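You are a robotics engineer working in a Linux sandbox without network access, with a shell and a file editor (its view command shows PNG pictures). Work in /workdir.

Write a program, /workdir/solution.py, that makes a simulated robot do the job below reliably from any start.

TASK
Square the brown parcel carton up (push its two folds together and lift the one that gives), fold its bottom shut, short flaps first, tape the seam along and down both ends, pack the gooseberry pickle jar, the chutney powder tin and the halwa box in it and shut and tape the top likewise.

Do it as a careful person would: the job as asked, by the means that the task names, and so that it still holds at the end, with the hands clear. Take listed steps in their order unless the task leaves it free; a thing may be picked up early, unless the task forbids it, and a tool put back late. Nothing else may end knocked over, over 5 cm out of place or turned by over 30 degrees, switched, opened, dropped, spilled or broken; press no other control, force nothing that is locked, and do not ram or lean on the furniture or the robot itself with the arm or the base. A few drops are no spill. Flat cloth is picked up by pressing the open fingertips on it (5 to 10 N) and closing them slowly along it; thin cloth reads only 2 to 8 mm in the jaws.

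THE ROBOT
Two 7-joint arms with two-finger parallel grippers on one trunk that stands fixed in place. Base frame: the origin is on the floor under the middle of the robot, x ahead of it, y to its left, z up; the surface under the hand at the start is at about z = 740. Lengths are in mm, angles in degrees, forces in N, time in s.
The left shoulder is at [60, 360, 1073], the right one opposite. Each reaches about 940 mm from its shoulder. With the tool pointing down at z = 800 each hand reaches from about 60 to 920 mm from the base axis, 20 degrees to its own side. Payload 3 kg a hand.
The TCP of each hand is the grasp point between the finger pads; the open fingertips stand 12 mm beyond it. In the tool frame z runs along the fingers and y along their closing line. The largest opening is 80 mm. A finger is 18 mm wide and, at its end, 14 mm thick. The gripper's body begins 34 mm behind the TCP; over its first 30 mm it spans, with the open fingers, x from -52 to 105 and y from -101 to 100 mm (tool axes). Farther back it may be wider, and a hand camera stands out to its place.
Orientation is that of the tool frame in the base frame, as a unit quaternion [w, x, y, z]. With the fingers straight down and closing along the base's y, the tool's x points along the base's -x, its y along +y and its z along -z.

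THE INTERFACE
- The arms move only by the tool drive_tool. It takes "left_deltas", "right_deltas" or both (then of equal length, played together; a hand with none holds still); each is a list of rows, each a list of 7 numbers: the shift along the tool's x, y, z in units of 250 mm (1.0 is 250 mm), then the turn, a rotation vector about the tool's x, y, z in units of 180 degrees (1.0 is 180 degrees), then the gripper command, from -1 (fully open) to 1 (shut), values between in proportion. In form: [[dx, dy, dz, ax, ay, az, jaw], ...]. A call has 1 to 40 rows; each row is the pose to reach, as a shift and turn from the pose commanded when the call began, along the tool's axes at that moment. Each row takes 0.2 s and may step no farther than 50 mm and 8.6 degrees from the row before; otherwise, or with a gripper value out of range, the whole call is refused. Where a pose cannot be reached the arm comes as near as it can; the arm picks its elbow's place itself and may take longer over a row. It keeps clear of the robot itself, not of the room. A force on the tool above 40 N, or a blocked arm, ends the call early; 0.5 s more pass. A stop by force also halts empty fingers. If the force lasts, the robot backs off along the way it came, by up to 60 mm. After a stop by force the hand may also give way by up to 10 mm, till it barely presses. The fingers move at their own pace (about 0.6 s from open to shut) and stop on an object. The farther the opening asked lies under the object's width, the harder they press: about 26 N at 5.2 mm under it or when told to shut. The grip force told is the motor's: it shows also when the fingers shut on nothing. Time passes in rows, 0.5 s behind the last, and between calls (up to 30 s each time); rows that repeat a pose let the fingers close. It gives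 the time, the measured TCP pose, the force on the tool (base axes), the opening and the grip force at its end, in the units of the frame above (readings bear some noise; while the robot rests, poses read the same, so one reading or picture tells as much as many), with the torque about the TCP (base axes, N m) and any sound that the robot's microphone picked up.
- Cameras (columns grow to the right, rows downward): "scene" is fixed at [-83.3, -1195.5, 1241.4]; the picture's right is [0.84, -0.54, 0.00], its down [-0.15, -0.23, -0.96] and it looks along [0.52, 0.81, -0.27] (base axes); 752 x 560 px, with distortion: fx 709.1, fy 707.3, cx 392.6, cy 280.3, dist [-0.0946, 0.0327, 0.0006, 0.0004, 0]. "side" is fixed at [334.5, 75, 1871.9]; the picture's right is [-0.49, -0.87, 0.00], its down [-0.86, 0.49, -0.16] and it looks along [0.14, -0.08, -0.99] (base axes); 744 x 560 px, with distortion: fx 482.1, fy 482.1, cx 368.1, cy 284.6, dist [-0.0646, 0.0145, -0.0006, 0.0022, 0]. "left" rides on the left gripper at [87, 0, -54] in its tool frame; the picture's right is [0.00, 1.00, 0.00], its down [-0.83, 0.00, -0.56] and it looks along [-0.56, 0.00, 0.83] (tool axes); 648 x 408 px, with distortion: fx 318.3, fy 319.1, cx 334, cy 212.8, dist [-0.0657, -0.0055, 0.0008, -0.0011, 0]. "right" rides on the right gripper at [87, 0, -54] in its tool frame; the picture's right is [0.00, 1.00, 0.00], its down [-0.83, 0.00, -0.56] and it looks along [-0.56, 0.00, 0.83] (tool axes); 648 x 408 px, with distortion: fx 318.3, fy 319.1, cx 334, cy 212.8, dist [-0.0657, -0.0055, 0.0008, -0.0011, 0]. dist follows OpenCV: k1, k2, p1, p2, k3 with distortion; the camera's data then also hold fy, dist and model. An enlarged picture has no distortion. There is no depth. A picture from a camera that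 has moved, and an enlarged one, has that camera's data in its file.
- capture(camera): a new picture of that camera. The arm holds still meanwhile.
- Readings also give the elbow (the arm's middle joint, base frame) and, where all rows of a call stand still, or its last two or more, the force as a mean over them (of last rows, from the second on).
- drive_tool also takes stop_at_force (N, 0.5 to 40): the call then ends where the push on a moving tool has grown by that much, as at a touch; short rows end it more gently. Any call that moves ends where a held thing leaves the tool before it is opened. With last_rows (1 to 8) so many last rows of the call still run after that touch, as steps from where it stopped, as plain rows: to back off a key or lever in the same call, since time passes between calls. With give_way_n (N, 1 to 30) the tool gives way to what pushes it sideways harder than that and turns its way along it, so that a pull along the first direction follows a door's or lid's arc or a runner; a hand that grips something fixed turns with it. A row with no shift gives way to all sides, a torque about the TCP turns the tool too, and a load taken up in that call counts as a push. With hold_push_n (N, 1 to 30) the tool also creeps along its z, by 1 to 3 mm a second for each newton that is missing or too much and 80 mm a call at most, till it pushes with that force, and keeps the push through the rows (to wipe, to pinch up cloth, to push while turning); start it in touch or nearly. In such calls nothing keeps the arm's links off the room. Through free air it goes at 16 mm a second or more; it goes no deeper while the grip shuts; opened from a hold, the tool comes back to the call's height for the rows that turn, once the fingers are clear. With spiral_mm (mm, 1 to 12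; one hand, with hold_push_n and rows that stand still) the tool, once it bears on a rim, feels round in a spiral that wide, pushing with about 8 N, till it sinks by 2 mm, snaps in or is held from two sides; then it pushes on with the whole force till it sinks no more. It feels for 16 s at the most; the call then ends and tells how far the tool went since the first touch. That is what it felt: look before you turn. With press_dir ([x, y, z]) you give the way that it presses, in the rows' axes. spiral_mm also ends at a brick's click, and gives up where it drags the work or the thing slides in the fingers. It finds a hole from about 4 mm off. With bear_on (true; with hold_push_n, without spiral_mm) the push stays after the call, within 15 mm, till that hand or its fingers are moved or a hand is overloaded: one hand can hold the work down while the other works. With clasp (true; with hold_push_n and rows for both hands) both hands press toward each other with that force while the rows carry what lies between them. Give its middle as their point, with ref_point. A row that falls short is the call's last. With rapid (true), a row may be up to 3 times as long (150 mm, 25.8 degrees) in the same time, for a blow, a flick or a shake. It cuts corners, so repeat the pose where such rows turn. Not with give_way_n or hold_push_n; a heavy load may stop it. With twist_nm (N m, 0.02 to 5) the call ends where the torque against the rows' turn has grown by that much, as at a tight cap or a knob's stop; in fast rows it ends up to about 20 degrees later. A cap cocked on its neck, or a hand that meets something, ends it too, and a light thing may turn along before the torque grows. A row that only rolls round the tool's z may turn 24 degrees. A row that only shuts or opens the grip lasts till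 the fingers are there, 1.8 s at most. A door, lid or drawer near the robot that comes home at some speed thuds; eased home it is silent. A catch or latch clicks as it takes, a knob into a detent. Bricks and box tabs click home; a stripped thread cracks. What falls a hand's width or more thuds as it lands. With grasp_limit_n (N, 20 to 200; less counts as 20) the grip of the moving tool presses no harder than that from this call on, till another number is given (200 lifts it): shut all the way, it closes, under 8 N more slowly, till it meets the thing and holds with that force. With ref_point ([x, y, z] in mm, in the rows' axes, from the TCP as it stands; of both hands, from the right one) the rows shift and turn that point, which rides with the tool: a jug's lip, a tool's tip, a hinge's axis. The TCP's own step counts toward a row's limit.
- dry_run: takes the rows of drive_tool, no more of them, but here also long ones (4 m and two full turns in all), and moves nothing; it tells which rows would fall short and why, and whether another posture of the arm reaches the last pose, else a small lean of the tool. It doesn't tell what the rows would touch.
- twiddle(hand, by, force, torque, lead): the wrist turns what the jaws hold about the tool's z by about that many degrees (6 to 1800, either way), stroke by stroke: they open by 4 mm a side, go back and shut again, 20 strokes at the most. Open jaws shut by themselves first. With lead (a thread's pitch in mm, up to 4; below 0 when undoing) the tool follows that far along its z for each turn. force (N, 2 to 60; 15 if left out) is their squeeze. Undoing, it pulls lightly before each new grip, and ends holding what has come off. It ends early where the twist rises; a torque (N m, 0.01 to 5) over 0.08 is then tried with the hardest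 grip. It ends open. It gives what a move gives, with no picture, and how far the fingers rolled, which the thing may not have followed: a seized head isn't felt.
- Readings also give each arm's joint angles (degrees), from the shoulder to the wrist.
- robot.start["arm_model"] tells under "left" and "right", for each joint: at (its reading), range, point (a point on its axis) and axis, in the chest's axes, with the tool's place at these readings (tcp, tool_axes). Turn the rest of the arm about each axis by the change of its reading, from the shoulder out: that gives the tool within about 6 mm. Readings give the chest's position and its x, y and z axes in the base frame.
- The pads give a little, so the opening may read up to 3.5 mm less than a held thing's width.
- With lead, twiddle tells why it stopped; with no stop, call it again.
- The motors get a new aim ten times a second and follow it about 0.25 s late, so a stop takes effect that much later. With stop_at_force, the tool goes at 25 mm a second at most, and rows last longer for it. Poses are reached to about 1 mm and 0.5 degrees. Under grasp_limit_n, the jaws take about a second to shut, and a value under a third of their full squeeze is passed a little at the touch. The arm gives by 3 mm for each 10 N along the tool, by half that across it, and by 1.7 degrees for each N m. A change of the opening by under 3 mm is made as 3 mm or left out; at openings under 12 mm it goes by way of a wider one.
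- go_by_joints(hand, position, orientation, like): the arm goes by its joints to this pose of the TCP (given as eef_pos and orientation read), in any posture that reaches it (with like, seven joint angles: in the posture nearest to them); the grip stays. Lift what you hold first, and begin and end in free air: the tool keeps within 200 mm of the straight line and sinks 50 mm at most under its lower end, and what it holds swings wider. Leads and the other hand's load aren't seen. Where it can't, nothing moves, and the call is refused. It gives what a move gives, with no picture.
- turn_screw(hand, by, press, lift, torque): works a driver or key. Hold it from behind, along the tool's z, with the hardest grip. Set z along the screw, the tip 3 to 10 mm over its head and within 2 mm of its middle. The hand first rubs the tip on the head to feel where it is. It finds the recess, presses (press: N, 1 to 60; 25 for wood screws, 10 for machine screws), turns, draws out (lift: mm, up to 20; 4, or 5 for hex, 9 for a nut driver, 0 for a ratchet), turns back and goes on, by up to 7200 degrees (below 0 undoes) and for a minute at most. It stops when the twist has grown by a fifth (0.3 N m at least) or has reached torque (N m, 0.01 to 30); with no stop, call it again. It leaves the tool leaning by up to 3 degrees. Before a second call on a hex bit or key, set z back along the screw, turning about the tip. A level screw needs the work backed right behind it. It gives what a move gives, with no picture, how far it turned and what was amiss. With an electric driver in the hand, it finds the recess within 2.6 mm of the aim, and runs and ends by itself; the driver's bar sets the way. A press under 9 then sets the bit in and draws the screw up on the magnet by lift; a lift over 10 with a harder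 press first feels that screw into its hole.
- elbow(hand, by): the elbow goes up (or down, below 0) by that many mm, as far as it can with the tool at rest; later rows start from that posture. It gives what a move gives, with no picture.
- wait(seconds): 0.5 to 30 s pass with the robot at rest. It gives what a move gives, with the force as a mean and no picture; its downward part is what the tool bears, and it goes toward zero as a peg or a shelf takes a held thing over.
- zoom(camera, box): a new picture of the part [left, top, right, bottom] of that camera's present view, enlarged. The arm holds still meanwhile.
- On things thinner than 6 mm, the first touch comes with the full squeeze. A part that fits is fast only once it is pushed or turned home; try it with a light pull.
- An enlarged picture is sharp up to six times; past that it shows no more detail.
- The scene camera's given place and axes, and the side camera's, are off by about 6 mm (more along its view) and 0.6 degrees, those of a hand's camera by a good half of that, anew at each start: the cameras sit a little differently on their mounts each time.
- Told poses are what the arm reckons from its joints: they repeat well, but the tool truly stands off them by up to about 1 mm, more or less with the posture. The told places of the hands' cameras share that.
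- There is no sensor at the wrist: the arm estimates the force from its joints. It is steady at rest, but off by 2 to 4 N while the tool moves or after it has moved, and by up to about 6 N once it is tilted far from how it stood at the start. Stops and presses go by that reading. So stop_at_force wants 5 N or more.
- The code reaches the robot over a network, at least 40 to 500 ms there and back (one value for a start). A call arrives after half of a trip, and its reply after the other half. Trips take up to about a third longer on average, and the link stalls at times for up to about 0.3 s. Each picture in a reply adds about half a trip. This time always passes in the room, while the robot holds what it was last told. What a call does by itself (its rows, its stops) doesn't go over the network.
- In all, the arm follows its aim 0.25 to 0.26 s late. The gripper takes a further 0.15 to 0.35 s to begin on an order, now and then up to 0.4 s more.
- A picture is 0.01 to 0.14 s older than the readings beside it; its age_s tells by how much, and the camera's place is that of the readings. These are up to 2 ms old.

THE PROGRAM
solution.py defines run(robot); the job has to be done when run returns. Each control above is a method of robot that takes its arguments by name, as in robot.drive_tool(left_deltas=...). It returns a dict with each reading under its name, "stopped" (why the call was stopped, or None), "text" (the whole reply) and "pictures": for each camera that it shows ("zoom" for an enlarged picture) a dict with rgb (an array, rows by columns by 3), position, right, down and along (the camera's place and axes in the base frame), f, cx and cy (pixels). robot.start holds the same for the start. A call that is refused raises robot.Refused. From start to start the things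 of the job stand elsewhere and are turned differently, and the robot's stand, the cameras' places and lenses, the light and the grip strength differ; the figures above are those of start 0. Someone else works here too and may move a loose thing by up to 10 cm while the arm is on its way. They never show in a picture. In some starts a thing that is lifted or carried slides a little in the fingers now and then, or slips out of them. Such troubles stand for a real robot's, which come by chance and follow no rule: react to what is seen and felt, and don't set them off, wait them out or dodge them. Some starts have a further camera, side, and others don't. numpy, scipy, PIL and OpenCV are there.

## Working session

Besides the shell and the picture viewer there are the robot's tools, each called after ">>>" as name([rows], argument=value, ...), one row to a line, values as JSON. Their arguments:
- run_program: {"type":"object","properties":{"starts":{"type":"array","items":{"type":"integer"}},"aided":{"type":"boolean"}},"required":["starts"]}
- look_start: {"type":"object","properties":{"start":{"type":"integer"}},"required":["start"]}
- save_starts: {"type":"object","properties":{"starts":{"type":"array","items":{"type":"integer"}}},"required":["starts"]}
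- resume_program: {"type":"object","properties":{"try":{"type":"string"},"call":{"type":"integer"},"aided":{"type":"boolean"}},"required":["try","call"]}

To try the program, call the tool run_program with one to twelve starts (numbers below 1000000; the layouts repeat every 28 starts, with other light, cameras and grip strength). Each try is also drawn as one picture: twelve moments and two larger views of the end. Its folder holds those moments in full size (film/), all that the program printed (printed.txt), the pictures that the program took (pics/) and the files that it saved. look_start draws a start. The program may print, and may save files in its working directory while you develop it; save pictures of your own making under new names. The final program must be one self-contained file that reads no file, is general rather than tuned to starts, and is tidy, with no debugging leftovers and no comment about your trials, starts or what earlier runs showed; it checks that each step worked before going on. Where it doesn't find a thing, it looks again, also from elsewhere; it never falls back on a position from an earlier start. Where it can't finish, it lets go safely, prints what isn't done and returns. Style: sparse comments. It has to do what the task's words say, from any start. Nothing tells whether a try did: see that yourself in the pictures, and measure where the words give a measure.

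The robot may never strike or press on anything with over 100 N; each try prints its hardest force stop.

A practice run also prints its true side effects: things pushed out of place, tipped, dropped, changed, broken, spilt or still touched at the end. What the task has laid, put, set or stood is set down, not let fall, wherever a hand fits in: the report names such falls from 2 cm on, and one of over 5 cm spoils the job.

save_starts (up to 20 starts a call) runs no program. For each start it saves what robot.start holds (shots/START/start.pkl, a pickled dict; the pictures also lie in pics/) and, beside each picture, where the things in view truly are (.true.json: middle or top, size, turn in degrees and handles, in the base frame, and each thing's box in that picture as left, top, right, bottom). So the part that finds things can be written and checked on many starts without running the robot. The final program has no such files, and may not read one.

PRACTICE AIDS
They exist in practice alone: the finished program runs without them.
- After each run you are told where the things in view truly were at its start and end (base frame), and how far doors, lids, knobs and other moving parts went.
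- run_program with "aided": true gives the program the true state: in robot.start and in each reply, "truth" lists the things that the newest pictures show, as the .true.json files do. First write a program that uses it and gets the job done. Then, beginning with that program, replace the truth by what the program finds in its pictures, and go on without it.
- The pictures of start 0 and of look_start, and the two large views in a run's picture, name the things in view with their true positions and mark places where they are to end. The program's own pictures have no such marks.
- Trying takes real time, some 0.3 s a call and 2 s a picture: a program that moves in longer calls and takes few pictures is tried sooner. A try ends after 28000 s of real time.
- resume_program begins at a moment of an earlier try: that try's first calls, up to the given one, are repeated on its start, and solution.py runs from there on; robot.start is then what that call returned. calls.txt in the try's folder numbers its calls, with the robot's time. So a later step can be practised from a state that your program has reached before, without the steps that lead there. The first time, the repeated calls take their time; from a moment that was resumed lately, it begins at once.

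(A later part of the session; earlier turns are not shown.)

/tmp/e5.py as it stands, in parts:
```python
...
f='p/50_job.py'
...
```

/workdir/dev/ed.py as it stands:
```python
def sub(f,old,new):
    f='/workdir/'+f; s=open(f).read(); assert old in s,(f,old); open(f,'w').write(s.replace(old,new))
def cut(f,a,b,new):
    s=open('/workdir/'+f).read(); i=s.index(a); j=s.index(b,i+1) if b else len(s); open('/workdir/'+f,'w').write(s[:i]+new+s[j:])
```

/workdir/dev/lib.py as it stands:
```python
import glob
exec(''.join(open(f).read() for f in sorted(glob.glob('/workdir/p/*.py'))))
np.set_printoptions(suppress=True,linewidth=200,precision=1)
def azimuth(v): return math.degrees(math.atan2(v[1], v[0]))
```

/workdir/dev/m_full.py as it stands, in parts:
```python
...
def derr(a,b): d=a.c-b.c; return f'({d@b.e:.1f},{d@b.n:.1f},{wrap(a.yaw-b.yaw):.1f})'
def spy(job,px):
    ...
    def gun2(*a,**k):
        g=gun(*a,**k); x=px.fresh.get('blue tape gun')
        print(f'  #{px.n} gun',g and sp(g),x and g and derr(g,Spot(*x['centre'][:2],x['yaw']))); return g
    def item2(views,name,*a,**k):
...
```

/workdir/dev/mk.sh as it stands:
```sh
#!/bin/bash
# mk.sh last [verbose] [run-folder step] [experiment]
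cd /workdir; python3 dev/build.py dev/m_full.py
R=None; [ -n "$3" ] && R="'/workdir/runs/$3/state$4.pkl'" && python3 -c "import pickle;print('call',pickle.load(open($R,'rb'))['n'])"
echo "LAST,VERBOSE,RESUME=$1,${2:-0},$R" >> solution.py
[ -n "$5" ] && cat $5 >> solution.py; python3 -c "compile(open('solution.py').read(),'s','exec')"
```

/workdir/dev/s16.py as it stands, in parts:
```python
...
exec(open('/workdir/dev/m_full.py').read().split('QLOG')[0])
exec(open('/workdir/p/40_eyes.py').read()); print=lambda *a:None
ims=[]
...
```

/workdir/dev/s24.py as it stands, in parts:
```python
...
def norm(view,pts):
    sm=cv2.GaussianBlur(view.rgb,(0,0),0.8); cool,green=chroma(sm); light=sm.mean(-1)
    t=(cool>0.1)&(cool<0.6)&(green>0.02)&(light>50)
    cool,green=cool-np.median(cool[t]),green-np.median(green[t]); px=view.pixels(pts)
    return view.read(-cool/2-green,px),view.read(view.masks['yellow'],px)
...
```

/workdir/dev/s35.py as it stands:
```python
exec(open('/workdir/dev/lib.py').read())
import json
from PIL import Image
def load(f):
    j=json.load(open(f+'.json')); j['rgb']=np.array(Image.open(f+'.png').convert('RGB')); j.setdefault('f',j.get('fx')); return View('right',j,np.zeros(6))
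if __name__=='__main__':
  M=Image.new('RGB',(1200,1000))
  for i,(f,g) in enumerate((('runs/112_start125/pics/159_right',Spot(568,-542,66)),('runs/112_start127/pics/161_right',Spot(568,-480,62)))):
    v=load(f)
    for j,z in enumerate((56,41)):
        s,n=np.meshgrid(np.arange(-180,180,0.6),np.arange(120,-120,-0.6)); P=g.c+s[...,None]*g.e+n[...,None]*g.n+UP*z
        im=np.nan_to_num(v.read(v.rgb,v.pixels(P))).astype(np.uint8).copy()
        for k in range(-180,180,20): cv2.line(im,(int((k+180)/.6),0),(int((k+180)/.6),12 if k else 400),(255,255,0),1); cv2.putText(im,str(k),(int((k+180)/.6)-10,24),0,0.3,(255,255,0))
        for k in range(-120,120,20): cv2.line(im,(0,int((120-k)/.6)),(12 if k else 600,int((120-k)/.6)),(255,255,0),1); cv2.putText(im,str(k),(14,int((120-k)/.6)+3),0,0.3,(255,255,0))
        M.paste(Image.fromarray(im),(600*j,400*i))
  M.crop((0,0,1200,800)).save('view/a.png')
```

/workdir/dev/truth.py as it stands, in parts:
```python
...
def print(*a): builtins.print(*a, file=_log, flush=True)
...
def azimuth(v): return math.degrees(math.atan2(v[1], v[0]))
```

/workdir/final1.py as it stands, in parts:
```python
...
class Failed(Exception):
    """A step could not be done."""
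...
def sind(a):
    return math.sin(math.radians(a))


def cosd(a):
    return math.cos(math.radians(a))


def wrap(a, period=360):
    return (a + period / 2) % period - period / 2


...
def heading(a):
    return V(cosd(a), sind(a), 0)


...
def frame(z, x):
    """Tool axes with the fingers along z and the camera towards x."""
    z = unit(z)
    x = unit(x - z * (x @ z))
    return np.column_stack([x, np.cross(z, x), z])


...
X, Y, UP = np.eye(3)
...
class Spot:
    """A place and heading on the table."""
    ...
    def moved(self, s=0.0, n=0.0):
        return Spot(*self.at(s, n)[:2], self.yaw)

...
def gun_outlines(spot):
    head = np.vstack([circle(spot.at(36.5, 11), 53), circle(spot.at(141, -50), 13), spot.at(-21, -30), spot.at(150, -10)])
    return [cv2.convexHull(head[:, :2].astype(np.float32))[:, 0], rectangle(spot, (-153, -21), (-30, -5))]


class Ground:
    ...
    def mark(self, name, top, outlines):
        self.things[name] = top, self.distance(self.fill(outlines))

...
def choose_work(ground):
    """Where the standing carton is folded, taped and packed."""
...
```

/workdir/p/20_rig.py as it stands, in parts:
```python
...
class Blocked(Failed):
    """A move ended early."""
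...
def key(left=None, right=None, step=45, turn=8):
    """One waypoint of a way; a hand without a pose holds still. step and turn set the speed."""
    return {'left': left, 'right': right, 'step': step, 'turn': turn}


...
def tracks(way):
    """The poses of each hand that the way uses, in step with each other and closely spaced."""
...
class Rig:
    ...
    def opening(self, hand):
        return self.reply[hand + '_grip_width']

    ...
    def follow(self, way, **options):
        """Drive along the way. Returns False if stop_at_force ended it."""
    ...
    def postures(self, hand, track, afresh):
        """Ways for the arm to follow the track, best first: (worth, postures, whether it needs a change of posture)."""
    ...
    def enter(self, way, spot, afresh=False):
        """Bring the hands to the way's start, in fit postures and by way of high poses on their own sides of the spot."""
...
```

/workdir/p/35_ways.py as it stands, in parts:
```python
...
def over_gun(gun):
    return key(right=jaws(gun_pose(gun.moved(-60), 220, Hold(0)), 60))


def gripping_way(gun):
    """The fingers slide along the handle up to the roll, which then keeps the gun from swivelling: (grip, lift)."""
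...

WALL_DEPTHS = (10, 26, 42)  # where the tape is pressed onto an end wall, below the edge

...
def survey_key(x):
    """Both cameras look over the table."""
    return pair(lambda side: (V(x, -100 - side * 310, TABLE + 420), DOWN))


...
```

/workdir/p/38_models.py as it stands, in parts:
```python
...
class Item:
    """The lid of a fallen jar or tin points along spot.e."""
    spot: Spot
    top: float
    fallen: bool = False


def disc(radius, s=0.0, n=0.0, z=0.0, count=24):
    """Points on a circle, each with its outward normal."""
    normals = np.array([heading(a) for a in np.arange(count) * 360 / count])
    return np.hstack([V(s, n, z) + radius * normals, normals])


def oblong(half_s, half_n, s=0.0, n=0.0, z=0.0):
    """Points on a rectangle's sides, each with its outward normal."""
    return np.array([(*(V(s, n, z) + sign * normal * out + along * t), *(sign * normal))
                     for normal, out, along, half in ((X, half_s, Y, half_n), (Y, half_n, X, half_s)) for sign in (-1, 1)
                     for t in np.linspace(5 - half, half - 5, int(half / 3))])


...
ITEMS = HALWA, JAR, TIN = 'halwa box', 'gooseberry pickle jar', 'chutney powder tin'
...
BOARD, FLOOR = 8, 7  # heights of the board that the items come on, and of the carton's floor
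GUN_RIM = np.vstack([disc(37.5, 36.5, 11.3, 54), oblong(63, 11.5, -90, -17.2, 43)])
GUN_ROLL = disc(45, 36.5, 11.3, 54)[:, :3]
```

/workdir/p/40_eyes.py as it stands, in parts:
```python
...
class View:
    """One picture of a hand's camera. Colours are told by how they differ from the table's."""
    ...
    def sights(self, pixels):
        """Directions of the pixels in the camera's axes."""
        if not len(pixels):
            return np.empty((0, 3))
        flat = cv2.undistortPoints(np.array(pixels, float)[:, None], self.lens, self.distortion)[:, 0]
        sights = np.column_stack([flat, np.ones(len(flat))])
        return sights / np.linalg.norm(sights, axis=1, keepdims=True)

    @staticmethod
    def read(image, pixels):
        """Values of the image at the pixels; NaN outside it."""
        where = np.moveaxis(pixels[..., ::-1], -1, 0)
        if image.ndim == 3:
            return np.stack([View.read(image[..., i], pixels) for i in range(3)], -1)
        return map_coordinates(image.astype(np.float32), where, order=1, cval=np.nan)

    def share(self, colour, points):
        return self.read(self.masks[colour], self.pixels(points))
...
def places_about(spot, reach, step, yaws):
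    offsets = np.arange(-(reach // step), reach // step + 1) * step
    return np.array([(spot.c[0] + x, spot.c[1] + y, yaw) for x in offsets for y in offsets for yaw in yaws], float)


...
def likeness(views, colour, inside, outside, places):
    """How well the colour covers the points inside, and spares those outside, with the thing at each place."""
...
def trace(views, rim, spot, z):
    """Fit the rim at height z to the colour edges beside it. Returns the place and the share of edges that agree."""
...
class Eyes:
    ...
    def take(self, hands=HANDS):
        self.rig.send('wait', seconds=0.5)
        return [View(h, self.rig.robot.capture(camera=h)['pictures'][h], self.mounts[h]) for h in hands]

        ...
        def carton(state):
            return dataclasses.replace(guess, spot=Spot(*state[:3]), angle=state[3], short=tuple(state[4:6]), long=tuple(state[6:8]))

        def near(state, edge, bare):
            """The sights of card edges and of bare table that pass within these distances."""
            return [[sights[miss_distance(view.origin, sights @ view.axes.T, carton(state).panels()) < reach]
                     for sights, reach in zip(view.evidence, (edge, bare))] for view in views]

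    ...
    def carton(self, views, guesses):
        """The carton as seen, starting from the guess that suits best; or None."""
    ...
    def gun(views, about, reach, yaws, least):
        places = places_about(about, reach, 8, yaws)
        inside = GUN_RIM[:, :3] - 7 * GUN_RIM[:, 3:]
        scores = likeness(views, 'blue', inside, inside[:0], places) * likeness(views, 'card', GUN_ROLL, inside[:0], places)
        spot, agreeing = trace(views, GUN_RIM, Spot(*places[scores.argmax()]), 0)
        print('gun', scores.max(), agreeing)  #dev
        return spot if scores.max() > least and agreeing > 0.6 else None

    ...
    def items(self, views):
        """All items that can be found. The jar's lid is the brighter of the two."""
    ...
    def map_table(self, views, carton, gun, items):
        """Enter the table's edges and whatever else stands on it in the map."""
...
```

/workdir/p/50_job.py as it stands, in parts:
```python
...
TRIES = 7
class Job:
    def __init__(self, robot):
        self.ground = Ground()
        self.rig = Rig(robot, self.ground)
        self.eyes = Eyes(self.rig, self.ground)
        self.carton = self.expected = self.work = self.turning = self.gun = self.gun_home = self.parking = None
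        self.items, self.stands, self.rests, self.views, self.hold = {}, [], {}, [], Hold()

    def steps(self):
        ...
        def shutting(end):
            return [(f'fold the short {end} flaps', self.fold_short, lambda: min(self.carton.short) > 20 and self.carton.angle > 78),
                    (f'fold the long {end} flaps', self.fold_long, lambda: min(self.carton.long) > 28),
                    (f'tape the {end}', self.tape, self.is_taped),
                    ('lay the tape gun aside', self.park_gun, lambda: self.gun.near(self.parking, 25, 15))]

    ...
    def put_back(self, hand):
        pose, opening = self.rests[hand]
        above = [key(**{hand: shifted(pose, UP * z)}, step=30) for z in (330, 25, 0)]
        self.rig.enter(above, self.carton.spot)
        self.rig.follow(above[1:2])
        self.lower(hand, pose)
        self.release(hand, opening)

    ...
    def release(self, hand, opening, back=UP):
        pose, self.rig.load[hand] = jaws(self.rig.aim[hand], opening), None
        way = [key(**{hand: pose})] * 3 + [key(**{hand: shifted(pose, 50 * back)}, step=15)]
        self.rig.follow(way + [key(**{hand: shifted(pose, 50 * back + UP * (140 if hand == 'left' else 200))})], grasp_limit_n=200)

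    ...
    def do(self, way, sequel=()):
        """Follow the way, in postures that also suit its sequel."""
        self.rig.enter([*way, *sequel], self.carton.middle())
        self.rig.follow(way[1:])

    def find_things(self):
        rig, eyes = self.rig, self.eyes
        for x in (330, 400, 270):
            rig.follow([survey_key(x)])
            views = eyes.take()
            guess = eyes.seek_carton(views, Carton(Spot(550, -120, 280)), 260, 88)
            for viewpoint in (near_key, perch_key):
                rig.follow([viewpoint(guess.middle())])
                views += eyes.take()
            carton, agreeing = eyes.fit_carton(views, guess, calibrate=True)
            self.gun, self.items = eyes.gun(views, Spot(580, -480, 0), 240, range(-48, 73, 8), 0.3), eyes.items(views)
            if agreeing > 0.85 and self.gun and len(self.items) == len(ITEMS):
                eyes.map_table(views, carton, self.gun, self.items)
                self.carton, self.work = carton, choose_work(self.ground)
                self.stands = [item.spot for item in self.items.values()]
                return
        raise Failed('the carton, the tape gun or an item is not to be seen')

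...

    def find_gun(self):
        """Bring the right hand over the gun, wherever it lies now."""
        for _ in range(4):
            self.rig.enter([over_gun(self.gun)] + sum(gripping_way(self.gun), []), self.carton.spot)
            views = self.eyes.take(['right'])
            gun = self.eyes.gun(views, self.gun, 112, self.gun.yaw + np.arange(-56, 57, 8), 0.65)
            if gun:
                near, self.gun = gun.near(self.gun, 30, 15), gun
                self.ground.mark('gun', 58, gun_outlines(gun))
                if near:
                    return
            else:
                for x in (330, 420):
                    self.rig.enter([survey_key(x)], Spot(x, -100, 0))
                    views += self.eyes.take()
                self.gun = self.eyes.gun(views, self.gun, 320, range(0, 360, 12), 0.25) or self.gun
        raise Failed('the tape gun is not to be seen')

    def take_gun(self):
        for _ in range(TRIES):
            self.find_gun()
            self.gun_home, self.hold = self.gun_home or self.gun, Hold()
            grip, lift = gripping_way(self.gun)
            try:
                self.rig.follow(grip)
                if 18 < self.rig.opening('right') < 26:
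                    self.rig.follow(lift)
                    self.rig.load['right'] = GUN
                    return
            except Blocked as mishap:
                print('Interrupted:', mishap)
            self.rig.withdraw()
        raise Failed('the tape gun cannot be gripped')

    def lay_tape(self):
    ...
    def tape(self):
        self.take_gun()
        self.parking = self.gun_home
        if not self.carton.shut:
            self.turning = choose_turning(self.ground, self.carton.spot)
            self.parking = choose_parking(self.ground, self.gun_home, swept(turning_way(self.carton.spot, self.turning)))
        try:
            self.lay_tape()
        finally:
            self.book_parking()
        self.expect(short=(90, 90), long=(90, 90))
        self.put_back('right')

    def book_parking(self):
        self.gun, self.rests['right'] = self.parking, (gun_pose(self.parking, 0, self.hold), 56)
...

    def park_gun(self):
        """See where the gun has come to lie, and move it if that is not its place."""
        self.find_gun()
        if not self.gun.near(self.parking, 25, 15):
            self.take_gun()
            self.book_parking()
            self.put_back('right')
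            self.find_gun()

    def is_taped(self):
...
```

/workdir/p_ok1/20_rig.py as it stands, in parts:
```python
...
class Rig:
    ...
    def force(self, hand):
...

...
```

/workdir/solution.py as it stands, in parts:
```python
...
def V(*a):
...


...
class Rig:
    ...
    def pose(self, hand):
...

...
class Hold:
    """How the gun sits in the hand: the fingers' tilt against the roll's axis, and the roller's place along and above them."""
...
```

```bash
cd /workdir && export OMP_NUM_THREADS=1 && python3 - <<'E'
exec(open('dev/ed.py').read())
sub('p/38_models.py',"""GUN_RIM = np.vstack([disc(37.5, 36.5, 11.3, 54), oblong(63, 11.5, -90, -17.2, 43)])
GUN_ROLL = disc(45, 36.5, 11.3, 54)[:, :3]
""","""# The rim of the gun's blue parts, and points on its roll; a fallen gun lies on the roll, and its plate hides most of that.
GUN_LOOKS = {False: (np.vstack([disc(37.5, 36.5, 11.3, 54), oblong(63, 11.5, -90, -17.2, 43)]), disc(45, 36.5, 11.3, 54)),
             True: (np.vstack([disc(37.5, 36.5, -11.3, 52, 48)[30:43], oblong(57, 11.5, -96, 17.2, 41)]),
                    disc(45, 36.5, -11.3, 52)[14:23])}
""")
sub('p/38_models.py','''"""The lid of a fallen jar or tin points along spot.e."""''','''"""A thing as it is seen. The lid of a fallen jar or tin points along spot.e."""''')
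cut('p/40_eyes.py',"        places = places_about(about, reach, 8, yaws)\n","    @staticmethod\n    def hold","""        places, found = places_about(about, reach, 8, yaws), []
        for fallen, (rim, roll) in GUN_LOOKS.items():
            inside = rim[:, :3] - 7 * rim[:, 3:]
            scores = likeness(views, 'blue', inside, inside[:0], places) * likeness(views, 'card', roll, inside[:0], places)
            spot, agreeing = trace(views, rim, Spot(*places[scores.argmax()]), 0)
            print('gun', fallen, scores.max().round(2), round(agreeing, 2))  #dev
            if scores.max() > least and agreeing > 0.6:
                found.append((scores.max() * agreeing, Item(spot, 58, fallen)))
        return max(found, key=lambda rated: rated[0])[1] if found else None

""")
E
cat > dev/s36.py <<'E'
exec(open('/workdir/dev/s35.py').read().split("if __name__")[0])
import builtins,warnings,time; warnings.simplefilter('ignore'); P=builtins.print; L=[]; print=lambda *a:L.append(a[1:])
def show(tag,it,t):
    P(tag,[(bool(a),float(b),c) for a,b,c in L],it and (it.fallen,t and ((it.spot.c-t.c)@t.e).round(1),t and ((it.spot.c-t.c)@t.n).round(1),t and round(wrap(it.spot.yaw-t.yaw),1))); L.clear()
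for s,t,home in ((125,Spot(568,-542,66),Spot(655,-458,7)),(127,Spot(568,-480,62),Spot(600,-420,0))):
    R=sorted(glob.glob(f'runs/112_start{s}/pics/*_right.png')); Lf=sorted(glob.glob(f'runs/112_start{s}/pics/*_left.png'))
    v=load(R[-3][:-4]); show('close',Eyes.gun([v],t.moved(20,10),112,t.yaw+3+np.arange(-56,57,8),0.65),t)
    t0=time.time(); show('wide',Eyes.gun([v]+[load(f[:-4]) for f in R[-2:]+Lf[-2:]],home,320,range(0,360,12),0.25),t); P(time.time()-t0)
for s in range(121,131):
    R=sorted(glob.glob(f'runs/112_start{s}/pics/*_right.png')); Lf=sorted(glob.glob(f'runs/112_start{s}/pics/*_left.png'))
    it=Eyes.gun([load(f[:-4]) for f in R[1:4]+Lf[1:4]],Spot(580,-480,0),240,range(-48,73,8),0.3); show(f'{s} survey',it,None)
    close=[f for f in R[4:] if f.replace('right','left') not in Lf and f'{int(f[-13:-10])-1:03d}' not in [x[-12:-9] for x in Lf]]
    show('   close',Eyes.gun([load(close[0][:-4])],it.spot,112,it.spot.yaw+np.arange(-56,57,8),0.65),it.spot)
E
python3 dev/s36.py | sed 's/np.float64//g'
```

```text
close [(False, 0.21, 0.78), (True, 0.77, 0.94)] (True, (4.8), (4.9), (-0.1))
wide [(False, 0.17, 0.74), (True, 0.76, 0.81)] (True, (7.2), (10.6), (-8.9))
2.2032482624053955
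close [(False, 0.18, 0.71), (True, 0.85, 0.92)] (True, (2.1), (-1.7), (-0.6))
wide [(False, 0.19, 0.74), (True, 0.92, 0.93)] (True, (1.8), (-1.3), (-1.1))
2.080939769744873
121 survey [(False, 0.55, 0.78), (True, 0.53, 0.8)] (False, None, None, None)
   close [(False, 0.87, 0.89), (True, 0.51, 0.76)] (False, (-2.0), (-5.7), (0.1))
122 survey [(False, 0.61, 0.68), (True, 0.63, 0.63)] (False, None, None, None)
   close [(False, 0.79, 0.92), (True, 0.49, 0.71)] (False, (-1.4), (-3.2), (7.4))
123 survey [(False, 0.62, 0.68), (True, 0.44, 0.69)] (False, None, None, None)
   close [(False, 0.8, 0.9), (True, 0.49, 0.8)] (False, (-1.3), (-2.3), (1.9))
124 survey [(False, 0.68, 0.66), (True, 0.57, 0.55)] (False, None, None, None)
   close [(False, 0.8, 0.95), (True, 0.57, 0.69)] (False, (-0.9), (4.4), (2.5))
125 survey [(False, 0.55, 0.71), (True, 0.53, 0.73)] (False, None, None, None)
   close [(False, 0.92, 0.89), (True, 0.56, 0.78)] (False, (-0.2), (0.9), (1.2))
126 survey [(False, 0.61, 0.69), (True, 0.54, 0.7)] (False, None, None, None)
   close [(False, 0.93, 0.98), (True, 0.55, 0.7)] (False, (3.6), (-3.3), (6.0))
127 survey [(False, 0.58, 0.73), (True, 0.46, 0.68)] (False, None, None, None)
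   close [(False, 0.85, 0.92), (True, 0.58, 0.67)] (False, (-0.1), (-2.6), (1.9))
128 survey [(False, 0.64, 0.8), (True, 0.62, 0.69)] (False, None, None, None)
   close [(False, 0.98, 0.94), (True, 0.57, 0.67)] (False, (-0.9), (-1.0), (0.7))
129 survey [(False, 0.62, 0.64), (True, 0.46, 0.68)] (False, None, None, None)
   close [(False, 0.94, 0.95), (True, 0.56, 0.75)] (False, (-8.2), (-4.3), (7.6))
130 survey [(False, 0.68, 0.75), (True, 0.48, 0.72)] (False, None, None, None)
   close [(False, 0.0, 0.0), (True, 0.0, 0.0)] None
```

```bash
cd /workdir && export OMP_NUM_THREADS=1 && for f in runs/1[01]?_*/log.txt; do grep -m1 "^gun " $f; done | awk '{printf "%.2f/%.2f ",$2,$3}'; echo; python3 - <<'E'
exec(open('dev/ed.py').read())
cut('p/38_models.py',"# The rim of the gun's blue parts","disc(45, 36.5, -11.3, 52)[14:23])}","""# The rim of the gun's blue parts, points on its roll and points that are not blue. A fallen gun shows its plate.
GUN_LOOKS = {False: (np.vstack([disc(37.5, 36.5, 11.3, 54), oblong(63, 11.5, -90, -17.2, 43)]),
                     disc(45, 36.5, 11.3, 54), np.empty((0, 3))),
             True: (np.vstack([disc(37.5, 36.5, -11.3, 52, 48)[30:43], oblong(57, 11.5, -96, 17.2, 41)]),
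                    """)
sub('p/38_models.py',"[14:23])}","[14:23], disc(15, 36, 0, 56))}")
cut('p/40_eyes.py',"        places, found = places_about(about, reach, 8, yaws), []\n","    @staticmethod\n    def hold","""        places = places_about(about, reach, 8, yaws)
        for fallen, (rim, roll, plate) in GUN_LOOKS.items():
            scores = likeness(views, 'blue', rim[:, :3] - 7 * rim[:, 3:], plate, places) * likeness(views, 'card', roll, roll[:0], places)
            spot, agreeing = trace(views, rim, Spot(*places[scores.argmax()]), 0)
            print('gun', fallen, scores.max().round(2), round(agreeing, 2))  #dev
            if scores.max() > least and agreeing > min(least + 0.15, 0.6):
                return Item(spot, 58, fallen)
        return None

""")
sub('p/35_ways.py',"""WALL_DEPTHS = ""","""def flipping_way(gun, goal, camera, roll):
    \"\"\"A fallen gun is raised by its handle's end till it hangs, turned, and trailed down onto its plate at goal: (grip, flip).

    It swivels in the fingers meanwhile. camera is 1 or -1 as the camera starts on the side of its head or not.
    \"\"\"
    def at(spot, angle, lean, side, lift=0, opening=0, step=18):
        R = frame(spot.e * sind(lean) - UP * cosd(lean), side * spot.e)
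        return key(right=(spot.at(152 - 286 * cosd(angle), 0, 286 * sind(angle) + lift), R, opening), step=step)

    start, end = gun.moved(0, 17.5), goal.moved(0, -17.5)
    turn = (goal.yaw + 180 - gun.yaw) % 360 - 360 * (roll < 0)
    hanging = [Spot(*end.at(-60)[:2] - 152 * heading(yaw)[:2], yaw) for yaw in gun.yaw + np.linspace(0, turn, 7)]
    lean = 45 if camera < 0 else 30
    return ([at(start, 5.6, 20, camera, lift, 60, step) for lift, step in ((200, 45), (55, 45), (0, 12))] + [at(start, 5.6, 20, camera)],
            [at(start, angle, 20, camera) for angle in range(10, 71, 10)] + [at(spot, 90, 0, camera, 35, step=30) for spot in hanging]
            + [at(end.moved(0.6 * (angle - 6)), angle, lean, -camera, 30 * (angle > 80)) for angle in np.linspace(86, 6, 11)])


WALL_DEPTHS = """)
sub('p/50_job.py',"""            self.gun, self.items = eyes.gun(views, Spot(580, -480, 0), 240, range(-48, 73, 8), 0.3), eyes.items(views)
            if agreeing > 0.85 and self.gun and len(self.items) == len(ITEMS):
                eyes.map_table(views, carton, self.gun, self.items)
                self.carton, self.work = carton, choose_work(self.ground)
""","""            gun, self.items = eyes.gun(views, Spot(580, -480, 0), 240, range(-48, 73, 8), 0.3), eyes.items(views)
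            if agreeing > 0.85 and gun and len(self.items) == len(ITEMS):
                eyes.map_table(views, carton, gun.spot, self.items)
                self.carton, self.gun, self.work = carton, gun.spot, choose_work(self.ground)
""")
cut('p/50_job.py',"    def find_gun(self):","    def take_gun(self):",'''    def find_gun(self):
        """Bring the right hand over the gun, wherever it lies now, and turn it back if it has fallen over."""
        for _ in range(TRIES + 3):
            self.rig.enter([over_gun(self.gun)] + sum(gripping_way(self.gun), []), self.carton.spot)
            views = self.eyes.take(['right'])
            gun = self.eyes.gun(views, self.gun, 112, self.gun.yaw + np.arange(-72, 73, 8), 0.65)
            if gun:
                near, self.gun = gun.spot.near(self.gun, 30, 15), gun.spot
                self.ground.mark('gun', 58, gun_outlines(self.gun))
                if near and not gun.fallen:
                    return
                if near:
                    self.flip_gun(self.parking or self.gun_home or self.gun)
            else:
                for x in (330, 420):
                    self.rig.enter([survey_key(x)], Spot(x, -100, 0))
                    views += self.eyes.take()
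                gun = self.eyes.gun(views, self.gun, 320, range(0, 360, 12), 0.25)
                self.gun = gun.spot if gun else self.gun
        raise Failed('the tape gun is not to be seen')

    def flip_gun(self, goal):
        def worth(way):
            return max((found[0] for found in self.rig.postures('right', tracks(sum(way, []))['right'], False)), default=-math.inf)

        grip, flip = max((flipping_way(self.gun, goal, camera, roll) for camera in (-1, 1) for roll in (-1, 1)), key=worth)
        self.do(grip, flip)
        if not 18 < self.rig.opening('right') < 26:
            raise Blocked('the tape gun is not in the fingers')
        self.gun = goal
        self.rig.follow(flip)
        self.release('right', 56)

''')
E
python3 dev/s36.py | sed 's/np.float64//g' | head -8; sed -n 43,56p dev/m_full.py | grep -n gun2; cat dev/x_lay.py | head -30
```

```text
0.77/0.92 0.70/0.84 0.66/0.76 0.69/0.78 0.72/0.85 0.75/0.89 0.83/0.95 0.63/0.77 0.71/0.85 0.54/0.92 0.53/0.95 0.62/0.81 0.67/0.92 0.66/0.90 0.62/0.76 0.71/0.88 0.68/0.94 0.66/0.85 0.72/0.89 0.62/0.95 0.62/0.87 0.73/0.83 0.77/0.86 0.66/0.93 0.63/0.82 0.66/0.87 0.57/0.91 0.63/0.88 0.61/0.90 0.63/0.79 0.68/0.83 
close [(False, 0.21, 0.78), (True, 0.77, 0.94)] (True, (4.8), (4.9), (-0.1))
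wide [(False, 0.17, 0.74), (True, 0.76, 0.81)] (True, (7.2), (10.6), (-8.9))
2.107330560684204
close [(False, 0.18, 0.71), (True, 0.85, 0.92)] (True, (2.1), (-1.7), (-0.6))
wide [(False, 0.19, 0.74), (True, 0.92, 0.93)] (True, (1.8), (-1.3), (-1.1))
1.9323523044586182
121 survey [(False, 0.55, 0.78)] (False, None, None, None)
   close [(False, 0.87, 0.89)] (False, (-2.0), (-5.7), (0.1))
7:    def gun2(*a,**k):
13:    eyes.fit_carton,eyes.gun,eyes.item=fit2,gun2,item2

_pack=Job.pack; LAID=set()
def pack(self,name):
    if name!=HALWA and name not in LAID:
        LAID.add(name); item=self.find_item(name); best=[]
        for dx,dy,yaw in LAY[name]:
            goal=Spot(*item.spot.c[:2]+V(dx,dy),yaw)
            for a in range(-120,61,30):
                t,c,d=righting_way(goal,Spot(*item.spot.c[:2],a),35); g=d[0]['left']; way=carrying_way(shifted(g,-UP*2),60,shifted(t[-2]['left'],UP*(3-5*ONTABLE[name])),-g[1][:,2])
                best.append((self.ease(way)+3*min(8,self.ground.clearance(swept(way[0]+way[2]),[name])),way,goal))
        s,way,goal=max(best,key=lambda b:b[0]); print('  laying',name,sp(goal),s)
        self.carry(name,way,KINDS[name].width); peek(self,'laid',('left','scene')); print(self.rig.robot.fresh.get(name)); self.items[name].spot=item.spot
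    return _pack(self,name)
Job.pack=pack
_lower=Job.lower
def lower(self,hand,pose):
    r=_lower(self,hand,pose); print('  lower',r,(self.rig.pose(hand)[0]-pose[0]).round(1),self.rig.force(hand)); self.rig.robot.fresh={}; self.rig.robot.capture(camera='left')
    print('   ',{k[:5]:(v['centre'],v['foot_top_z']) for k,v in self.rig.robot.fresh.items() if k in ITEMS}); return r
Job.lower=lower
LAY={JAR:[(-70,-110,y) for y in (150,180,210)],TIN:[(-10,-150,y) for y in (-30,0,30,330)]}; ONTABLE={JAR:1,TIN:1}
```

```bash
cd /workdir && export OMP_NUM_THREADS=1 && python3 - <<'E'
exec(open('dev/ed.py').read())
sub('p/40_eyes.py',"agreeing > min(least + 0.15, 0.6):","agreeing > 0.6:")
sub('p/50_job.py',"lambda: self.gun.near(self.parking, 25, 15))]","lambda: self.parked)]")
sub('p/50_job.py',"""self.views, self.hold = {}, [], {}, [], Hold()
""","""self.views, self.hold, self.parked = {}, [], {}, [], Hold(), False
""")
sub('p/50_job.py',"""        self.parking = self.gun_home
""","""        self.parking, self.parked = self.gun_home, False
""")
sub('p/50_job.py',"""        if not self.gun.near(self.parking, 25, 15):
            self.take_gun()
            self.book_parking()
            self.put_back('right')
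            self.find_gun()
""","""        self.parked = self.gun.near(self.parking, 25, 15)
        if not self.parked:
            self.take_gun()
            self.book_parking()
            self.put_back('right')
""")
sub('dev/m_full.py',"""print(f'  #{px.n} gun',g and sp(g),x and g and derr(g,Spot(*x['centre'][:2],x['yaw']))); return g""","""print(f'  #{px.n} gun',g and (sp(g.spot),g.fallen),x and g and derr(g.spot,Spot(*x['centre'][:2],x['yaw'])),x and x['centre']); return g""")
E
cat > dev/x_flip.py <<'E'

def gpeek(job,tag,cams=('scene',)):
    px=job.rig.robot; px.fresh={}
    for c in cams: px.capture(camera=c)
    x=px.fresh.get('blue tape gun'); p,R=job.rig.pose('right'); o=''
    if x:
        c,h=V(*x['centre']),V(*x['handles'][0]); d=c-h
        o=f"c{c} elev{math.degrees(math.asin(-d[2]/np.linalg.norm(d))):.0f} az{azimuth(d):.0f} z{x['foot_top_z']} h-tcp{np.linalg.norm(h-p):.0f}"
    print(f"  #{px.n} {tag} tcp{p} F{job.rig.force('right')} w{job.rig.opening('right'):.0f} {o}")
def stepwise(self,grip,flip):
    self.do(grip,flip); gpeek(self,'grip')
    for a,b in CUTS:
        self.rig.follow(flip[a:b]); gpeek(self,f'{b}')
    self.release('right',56); gpeek(self,'done',('right',))
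def worth(self,way): return max((f[0] for f in self.rig.postures('right',tracks(sum(way,[]))['right'],False)),default=-99)
def experiment(self):
    self.find_gun(); self.gun_home=self.gun
    for dx,dy,dyaw in GOALS:
        goal=Spot(*self.gun_home.c[:2]+V(dx,dy),self.gun_home.yaw+dyaw)
        W=[(worth(self,w),c,r,w) for c in(-1,1) for r in(-1,1) for w in [flipping_way(self.gun.moved(0,-35),goal.moved(0,35),c,r)]]
        print('REVERSE',sp(goal),[(round(a),c,r) for a,c,r,_ in W]); stepwise(self,*max(W,key=lambda w:w[0])[3])
        self.find_gun()
    raise Failed('end of experiment')
def flip_gun(self,goal):
    W=[(worth(self,w),c,r,w) for c in(-1,1) for r in(-1,1) for w in [flipping_way(self.gun,goal,c,r)]]
    print('FLIP',sp(self.gun),[(round(a),c,r) for a,c,r,_ in W]); self.gun=goal; stepwise(self,*max(W,key=lambda w:w[0])[3])
Job.push_open=experiment; Job.flip_gun=flip_gun
CUTS=[(0,4),(4,7),(7,8),(8,14),(14,15),(15,17),(17,20),(20,25)]
GOALS=[(-60,-60,55)]
E
dev/mk.sh 1 0 "" "" dev/x_flip.py; echo "NOTES=0; import warnings; warnings.simplefilter('ignore')" >> solution.py
```

```text
2056 lines
```

>>> run_program(starts=[130], aided=true)

```text
start 130: the program ran to its end; ended at 242 s after 173 calls; force stops 0; side effects: none; picture: runs/113_start130/film.png
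truly, at the start (base frame, mm): brown parcel carton middle [540.0, -110.0, 742.0], turned -90.0 degrees; gooseberry pickle jar middle [552.0, 243.0, 782.0], turned -125.0 degrees; brown parcel carton inside top [495.0, -110.0, 813.0], turned -90.0 degrees; chutney powder tin middle [626.0, 192.0, 783.0], turned -125.0 degrees; halwa box middle [700.0, 141.0, 778.0], turned -125.0 degrees; brown parcel carton back top flap middle [626.0, -250.0, 751.0], turned to 0.0 degrees (shut 90.0, open 0.0); brown parcel carton back wall middle [540.0, -250.0, 751.0], turned to 178.0 degrees (shut 90.0, open 0.0); brown parcel carton front top flap middle [626.0, -110.0, 742.0], turned to 0.0 degrees (shut 90.0, open 0.0); brown parcel carton back bottom flap middle [454.0, -250.0, 751.0], turned to 0.0 degrees (shut 90.0, open 0.0); brown parcel carton left top flap middle [622.0, -80.0, 748.0], turned to 0.0 degrees (shut 90.0, open 0.0); food board middle [626.0, 192.0, 744.0], turned -125.0 degrees; brown parcel carton right bottom flap middle [458.0, -280.0, 744.0], turned to -0.0 degrees (shut 90.0, open 0.0); brown parcel carton left wall middle [540.0, -80.0, 748.0], turned to 2.0 degrees (shut 90.0, open 0.0); blue tape gun middle [570.0, -480.0, 769.0], turned 10.0 degrees; brown parcel carton front bottom flap middle [454.0, -110.0, 742.0], turned to 0.0 degrees (shut 90.0, open 0.0); brown parcel carton left bottom flap middle [458.0, -80.0, 748.0], turned to 0.0 degrees (shut 90.0, open 0.0)
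truly, at the end (base frame, mm): brown parcel carton middle [540.0, -109.0, 742.0], turned -90.0 degrees; gooseberry pickle jar middle [552.0, 243.0, 782.0], turned -125.0 degrees; brown parcel carton inside top [495.0, -109.0, 814.0], turned -90.0 degrees; chutney powder tin middle [626.0, 192.0, 783.0], turned -125.0 degrees; halwa box middle [700.0, 141.0, 778.0], turned -125.0 degrees; blue tape gun middle [512.0, -535.0, 767.0], turned 65.0 degrees; brown parcel carton right bottom flap middle [457.0, -279.0, 744.0], turned to 0.0 degrees (shut 90.0, open 0.0); brown parcel carton back bottom flap middle [454.0, -249.0, 751.0], turned to 0.0 degrees (shut 90.0, open 0.0)
truly, parts that move: brown parcel carton back top flap turns from 90 (shut) to 0 (open) degrees: 0 at the start, 0 to 0 on the way, 0 at the end; brown parcel carton back wall turns from 90 (shut) to 0 (open) degrees: 178 at the start, 178 to 178 on the way, 178 at the end; brown parcel carton front top flap turns from 90 (shut) to 0 (open) degrees: 0 at the start, 0 to 0 on the way, 0 at the end; brown parcel carton back bottom flap turns from 90 (shut) to 0 (open) degrees: 0 at the start, 0 to 0 on the way, 0 at the end; brown parcel carton left top flap turns from 90 (shut) to 0 (open) degrees: 0 at the start, 0 to 0 on the way, 0 at the end; brown parcel carton right bottom flap turns from 90 (shut) to 0 (open) degrees: -0 at the start, -0 to -0 on the way, 0 at the end; brown parcel carton left wall turns from 90 (shut) to 0 (open) degrees: 2 at the start, 2 to 2 on the way, 2 at the end; brown parcel carton front bottom flap turns from 90 (shut) to 0 (open) degrees: 0 at the start, 0 to 0 on the way, 0 at the end
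```

```bash
cd /workdir && grep -v "^item\|halwa\|goose\|chutn" runs/113_start130/log.txt | cut -c1-200
```

```text
== 0 find the things #0 t0 real0
  #12 fit (540.3,-110.5,269.8) th2 ly s0/0 l0/0 q1.00 from(-4.5,1.7,0.2)
gun False 0.61 0.86
  #12 gun ('(569.5,-480.2,8.5)', False) None None
  #17 fit (539.8,-110.3,269.8) th2 ly s2/1 l2/0 q1.00 from(0.2,0.5,-0.0)
  work (490.0,-120.0,233.5)
== 1 push the carton open #17 t22 real29
gun False 0.89 0.95
  #21 gun ('(570.1,-481.5,9.5)', False) (-0.2,-1.5,-0.5) [570.0, -480.0, 769.0]
REVERSE (510.1,-541.5,64.5) [(10, -1, -1), (-101, -1, 1), (5, 1, -1), (-6, 1, 1)]
  #25 grip tcp[ 442.1 -520.9  768.2] F[-0.1 -0.3  0.9] w22 c[ 570. -481.  769.] elev-0 az21 z[740.0, 798.0] h-tcp39
   #27 MOVED blue tape  by[43.  6. 78.] to[ 613. -475.  847.] [735.0, 959.0]
  #27 4 tcp[ 506.2 -510.1  924.2] F[-1.4  0.6 -2.8] w22 c[ 613. -475.  847.] elev34 az22 z[735.0, 959.0] h-tcp41
   #29 MOVED blue tape  by[80. 12. 42.] to[ 693. -463.  889.] [742.0, 1036.0]
  #29 7 tcp[ 627.7 -489.1 1006.8] F[ 1.7 -0.2 -2.4] w22 c[ 693. -463.  889.] elev58 az29 z[742.0, 1036.0] h-tcp43
   #31 MOVED blue tape  by[-201. -104.   36.] to[ 492. -567.  925.] [768.0, 1081.0]
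  #31 8 tcp[ 468.2 -587.4 1060.7] F[ 1.   1.7 -4.9] w22 c[ 492. -567.  925.] elev75 az53 z[768.0, 1081.0] h-tcp46
   #33 MOVED blue tape  by[-19. -52.   0.] to[ 473. -619.  925.] [768.0, 1081.0]
  #33 14 tcp[ 467.8 -588.5 1061.2] F[-0.2  0.4 -4.9] w22 c[ 473. -619.  925.] elev76 az-68 z[768.0, 1081.0] h-tcp45
   #35 MOVED blue tape  by[148. 308.  14.] to[ 621. -311.  939.] [795.0, 1083.0]
  #35 15 tcp[ 572.3 -371.9 1055.4] F[ 0.3  0.8 -3.9] w22 c[ 621. -311.  939.] elev55 az46 z[795.0, 1083.0] h-tcp45
   #37 MOVED blue tape  by[-39. -80. -48.] to[ 582. -391.  891.] [747.0, 1036.0]
  #37 17 tcp[ 533.6 -451.2 1008.5] F[ 0.5  1.7 -3.5] w22 c[ 582. -391.  891.] elev56 az45 z[747.0, 1036.0] h-tcp46
   #39 MOVED blue tape  by[-36. -74. -32.] to[ 546. -465.  859.] [740.0, 977.0]
  #39 20 tcp[ 483.6 -555.1  947. ] F[-0.4  1.7  0.9] w22 c[ 546. -465.  859.] elev38 az51 z[740.0, 977.0] h-tcp47
   #41 MOVED blue tape  by[-33. -69. -90.] to[ 513. -534.  769.] [740.0, 798.0]
  #41 25 tcp[ 436.7 -654.   771.4] F[-0.3  1.6  2.2] w22 c[ 513. -534.  769.] elev-0 az54 z[740.0, 798.0] h-tcp48
  #43 done tcp[ 436.7 -653.2 1020. ] F[-0.9  0.4 -0.4] w56 c[ 512. -535.  767.] elev-4 az54 z[727.0, 808.0] h-tcp263
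gun False 0.18 0.73
gun True 0.86 0.97
  #47 gun ('(508.8,-533.7,63.8)', True) (-0.2,3.5,-1.2) [512.0, -535.0, 767.0]
gun False 0.06 0.85
gun True 0.33 0.81
  #51 gun None None [512.0, -535.0, 767.0]
gun False 0.17 0.8
gun True 0.61 0.88
  #61 gun ('(507.9,-533.8,63.3)', True) (-0.6,4.2,-1.7) [512.0, -535.0, 767.0]
gun False 0.09 0.65
gun True 0.33 0.89
  #65 gun None None [512.0, -535.0, 767.0]
gun False 0.17 0.67
gun True 0.61 0.92
  #75 gun ('(507.9,-534.1,63.2)', True) (-0.9,4.1,-1.8) [512.0, -535.0, 767.0]
gun False 0.08 0.66
gun True 0.3 0.75
  #79 gun None None [512.0, -535.0, 767.0]
gun False 0.16 0.7
gun True 0.61 0.91
  #89 gun ('(507.8,-533.8,63.2)', True) (-0.7,4.3,-1.8) [512.0, -535.0, 767.0]
gun False 0.09 0.76
gun True 0.34 0.89
  #93 gun None None [512.0, -535.0, 767.0]
gun False 0.17 0.73
gun True 0.6 0.88
  #103 gun ('(507.9,-534.0,63.2)', True) (-0.8,4.1,-1.8) [512.0, -535.0, 767.0]
gun False 0.09 0.73
gun True 0.33 0.82
  #107 gun None None [512.0, -535.0, 767.0]
gun False 0.17 0.75
gun True 0.61 0.91
  #117 gun ('(507.8,-533.8,63.2)', True) (-0.7,4.3,-1.8) [512.0, -535.0, 767.0]
gun False 0.08 0.61
gun True 0.34 0.81
  #121 gun None None [512.0, -535.0, 767.0]
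gun False 0.16 0.82
gun True 0.61 0.89
  #131 gun ('(508.0,-533.6,63.1)', True) (-0.4,4.2,-1.9) [512.0, -535.0, 767.0]
gun False 0.09 0.71
gun True 0.34 0.98
  #135 gun None None [512.0, -535.0, 767.0]
gun False 0.17 0.76
gun True 0.6 0.87
  #145 gun ('(507.9,-533.6,63.3)', True) (-0.5,4.4,-1.7) [512.0, -535.0, 767.0]
gun False 0.08 0.65
gun True 0.35 0.85
  #149 gun None None [512.0, -535.0, 767.0]
gun False 0.17 0.71
gun True 0.6 0.84
  #159 gun ('(508.0,-533.2,63.2)', True) (-0.1,4.4,-1.8) [512.0, -535.0, 767.0]
gun False 0.08 0.61
gun True 0.34 0.89
  #163 gun None None [512.0, -535.0, 767.0]
gun False 0.16 0.82
gun True 0.61 0.89
  #173 gun ('(507.8,-534.0,63.3)', True) (-0.9,4.2,-1.7) [512.0, -535.0, 767.0]
Traceback (most recent call last):
  File "solution.py", line 2019, in run
    print(f'== {i} {name} #{px.n} t{px.t:.0f} real{time.time()-t0:.0f}'); job.perform(step,test)
                                                                          ~~~~~~~~~~~^^^^^^^^^^^
  File "solution.py", line 1546, in perform
    self.attempt(action)
    ~~~~~~~~~~~~^^^^^^^^
  File "solution.py", line 1553, in attempt
    action()
    ~~~~~~^^
  File "solution.py", line 2079, in experiment
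    self.find_gun()
    ~~~~~~~~~~~~~^^
  File "solution.py", line 1701, in find_gun
    raise Failed('the tape gun is not to be seen')
<run_path>.Failed: the tape gun is not to be seen

== end #173 t241 real265
```

```bash
cd /workdir && export OMP_NUM_THREADS=1 && cat > dev/s37.py <<'E'
exec(open('/workdir/dev/lib.py').read())
import pickle,sys
from PIL import Image
S=pickle.load(open(sys.argv[1]+'/shots2.pkl','rb')); M=Image.new('RGB',(1296,408*len(sys.argv[2:])))
for i,n in enumerate(sys.argv[2:]):
    s=[x for x in S if x['n']==int(n)][0]; v=View(s['hand'],s['pic'],np.zeros(6)); im=v.rgb.astype(np.uint8); m=im.copy()
    m[v.masks['blue']]=(0,255,255); m[v.masks['card']]=(255,0,255)
    M.paste(Image.fromarray(im),(0,408*i)); M.paste(Image.fromarray(m),(648,408*i))
M.save('view/a.png')
E
python3 dev/s37.py runs/113_start130 47 51
```

```text
(no output)
```

View /workdir/view/a.png

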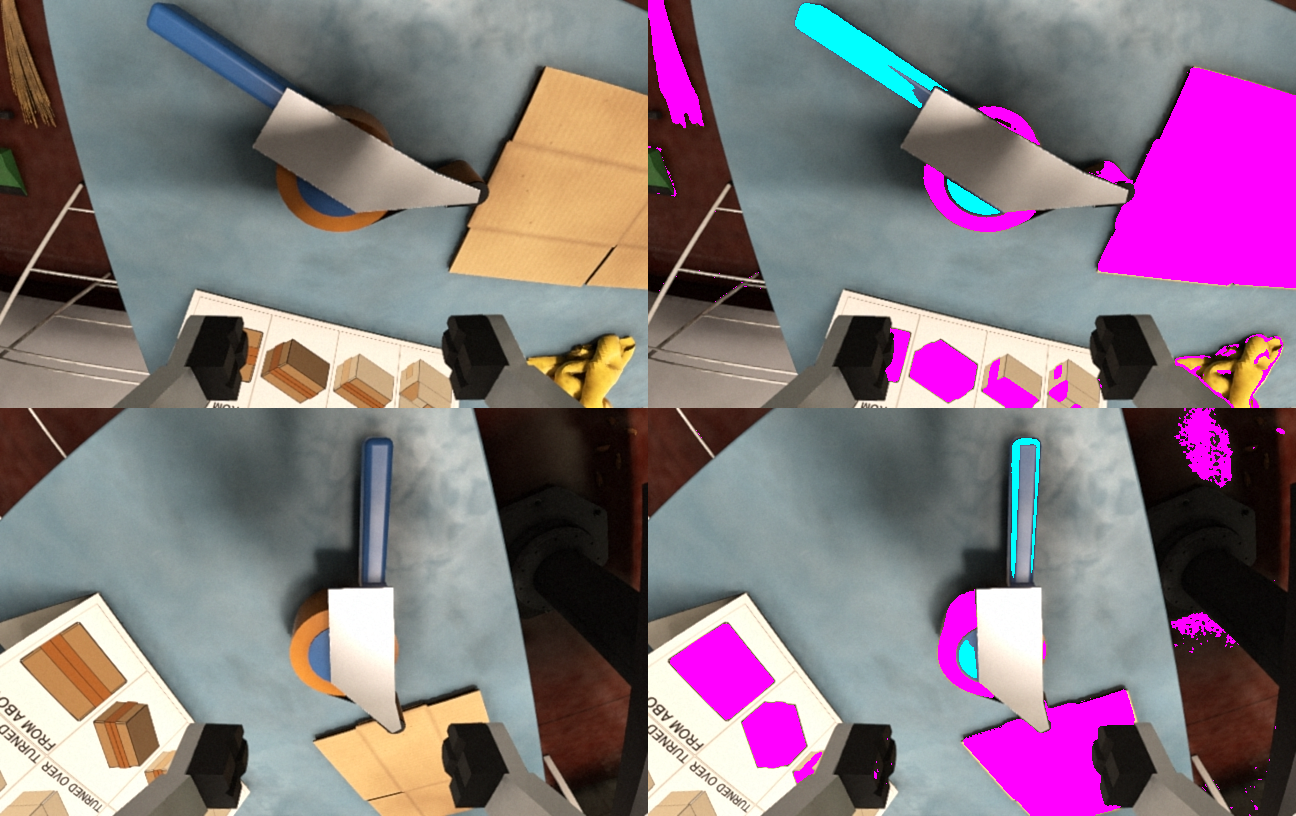

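```bash
cd /workdir && export OMP_NUM_THREADS=1 && python3 - <<'E'
exec(open('dev/ed.py').read())
sub('p/50_job.py',"""        for _ in range(TRIES + 3):
            self.rig.enter([over_gun(self.gun)] + sum(gripping_way(self.gun), []), self.carton.spot)
            views = self.eyes.take(['right'])
            gun = self.eyes.gun(views, self.gun, 112, self.gun.yaw + np.arange(-72, 73, 8), 0.65)
            if gun:
""","""        wider = []
        for _ in range(TRIES + 3):
            self.rig.enter([over_gun(self.gun)] + sum(gripping_way(self.gun), []), self.carton.spot)
            close = self.eyes.take(['right'])
            gun = self.eyes.gun(close + wider, self.gun, 112, self.gun.yaw + np.arange(-72, 73, 8), 0.4 if wider else 0.65)
            wider = []
            if gun:
""")
sub('p/50_job.py',"""                    views += self.eyes.take()
                gun = self.eyes.gun(views, self.gun, 320,""","""                    wider += self.eyes.take()
                gun = self.eyes.gun(close + wider, self.gun, 320,""")
E
sed -i 's/^CUTS=.*/CUTS=[(0,14),(14,17),(17,25)]/; s/^GOALS=.*/GOALS=[(-60,-60,55),(-110,-150,-70),(-90,-110,150)]/' dev/x_flip.py
dev/mk.sh 1 0 "" "" dev/x_flip.py; echo "NOTES=0; import warnings; warnings.simplefilter('ignore')" >> solution.py
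```

```text
2058 lines
```

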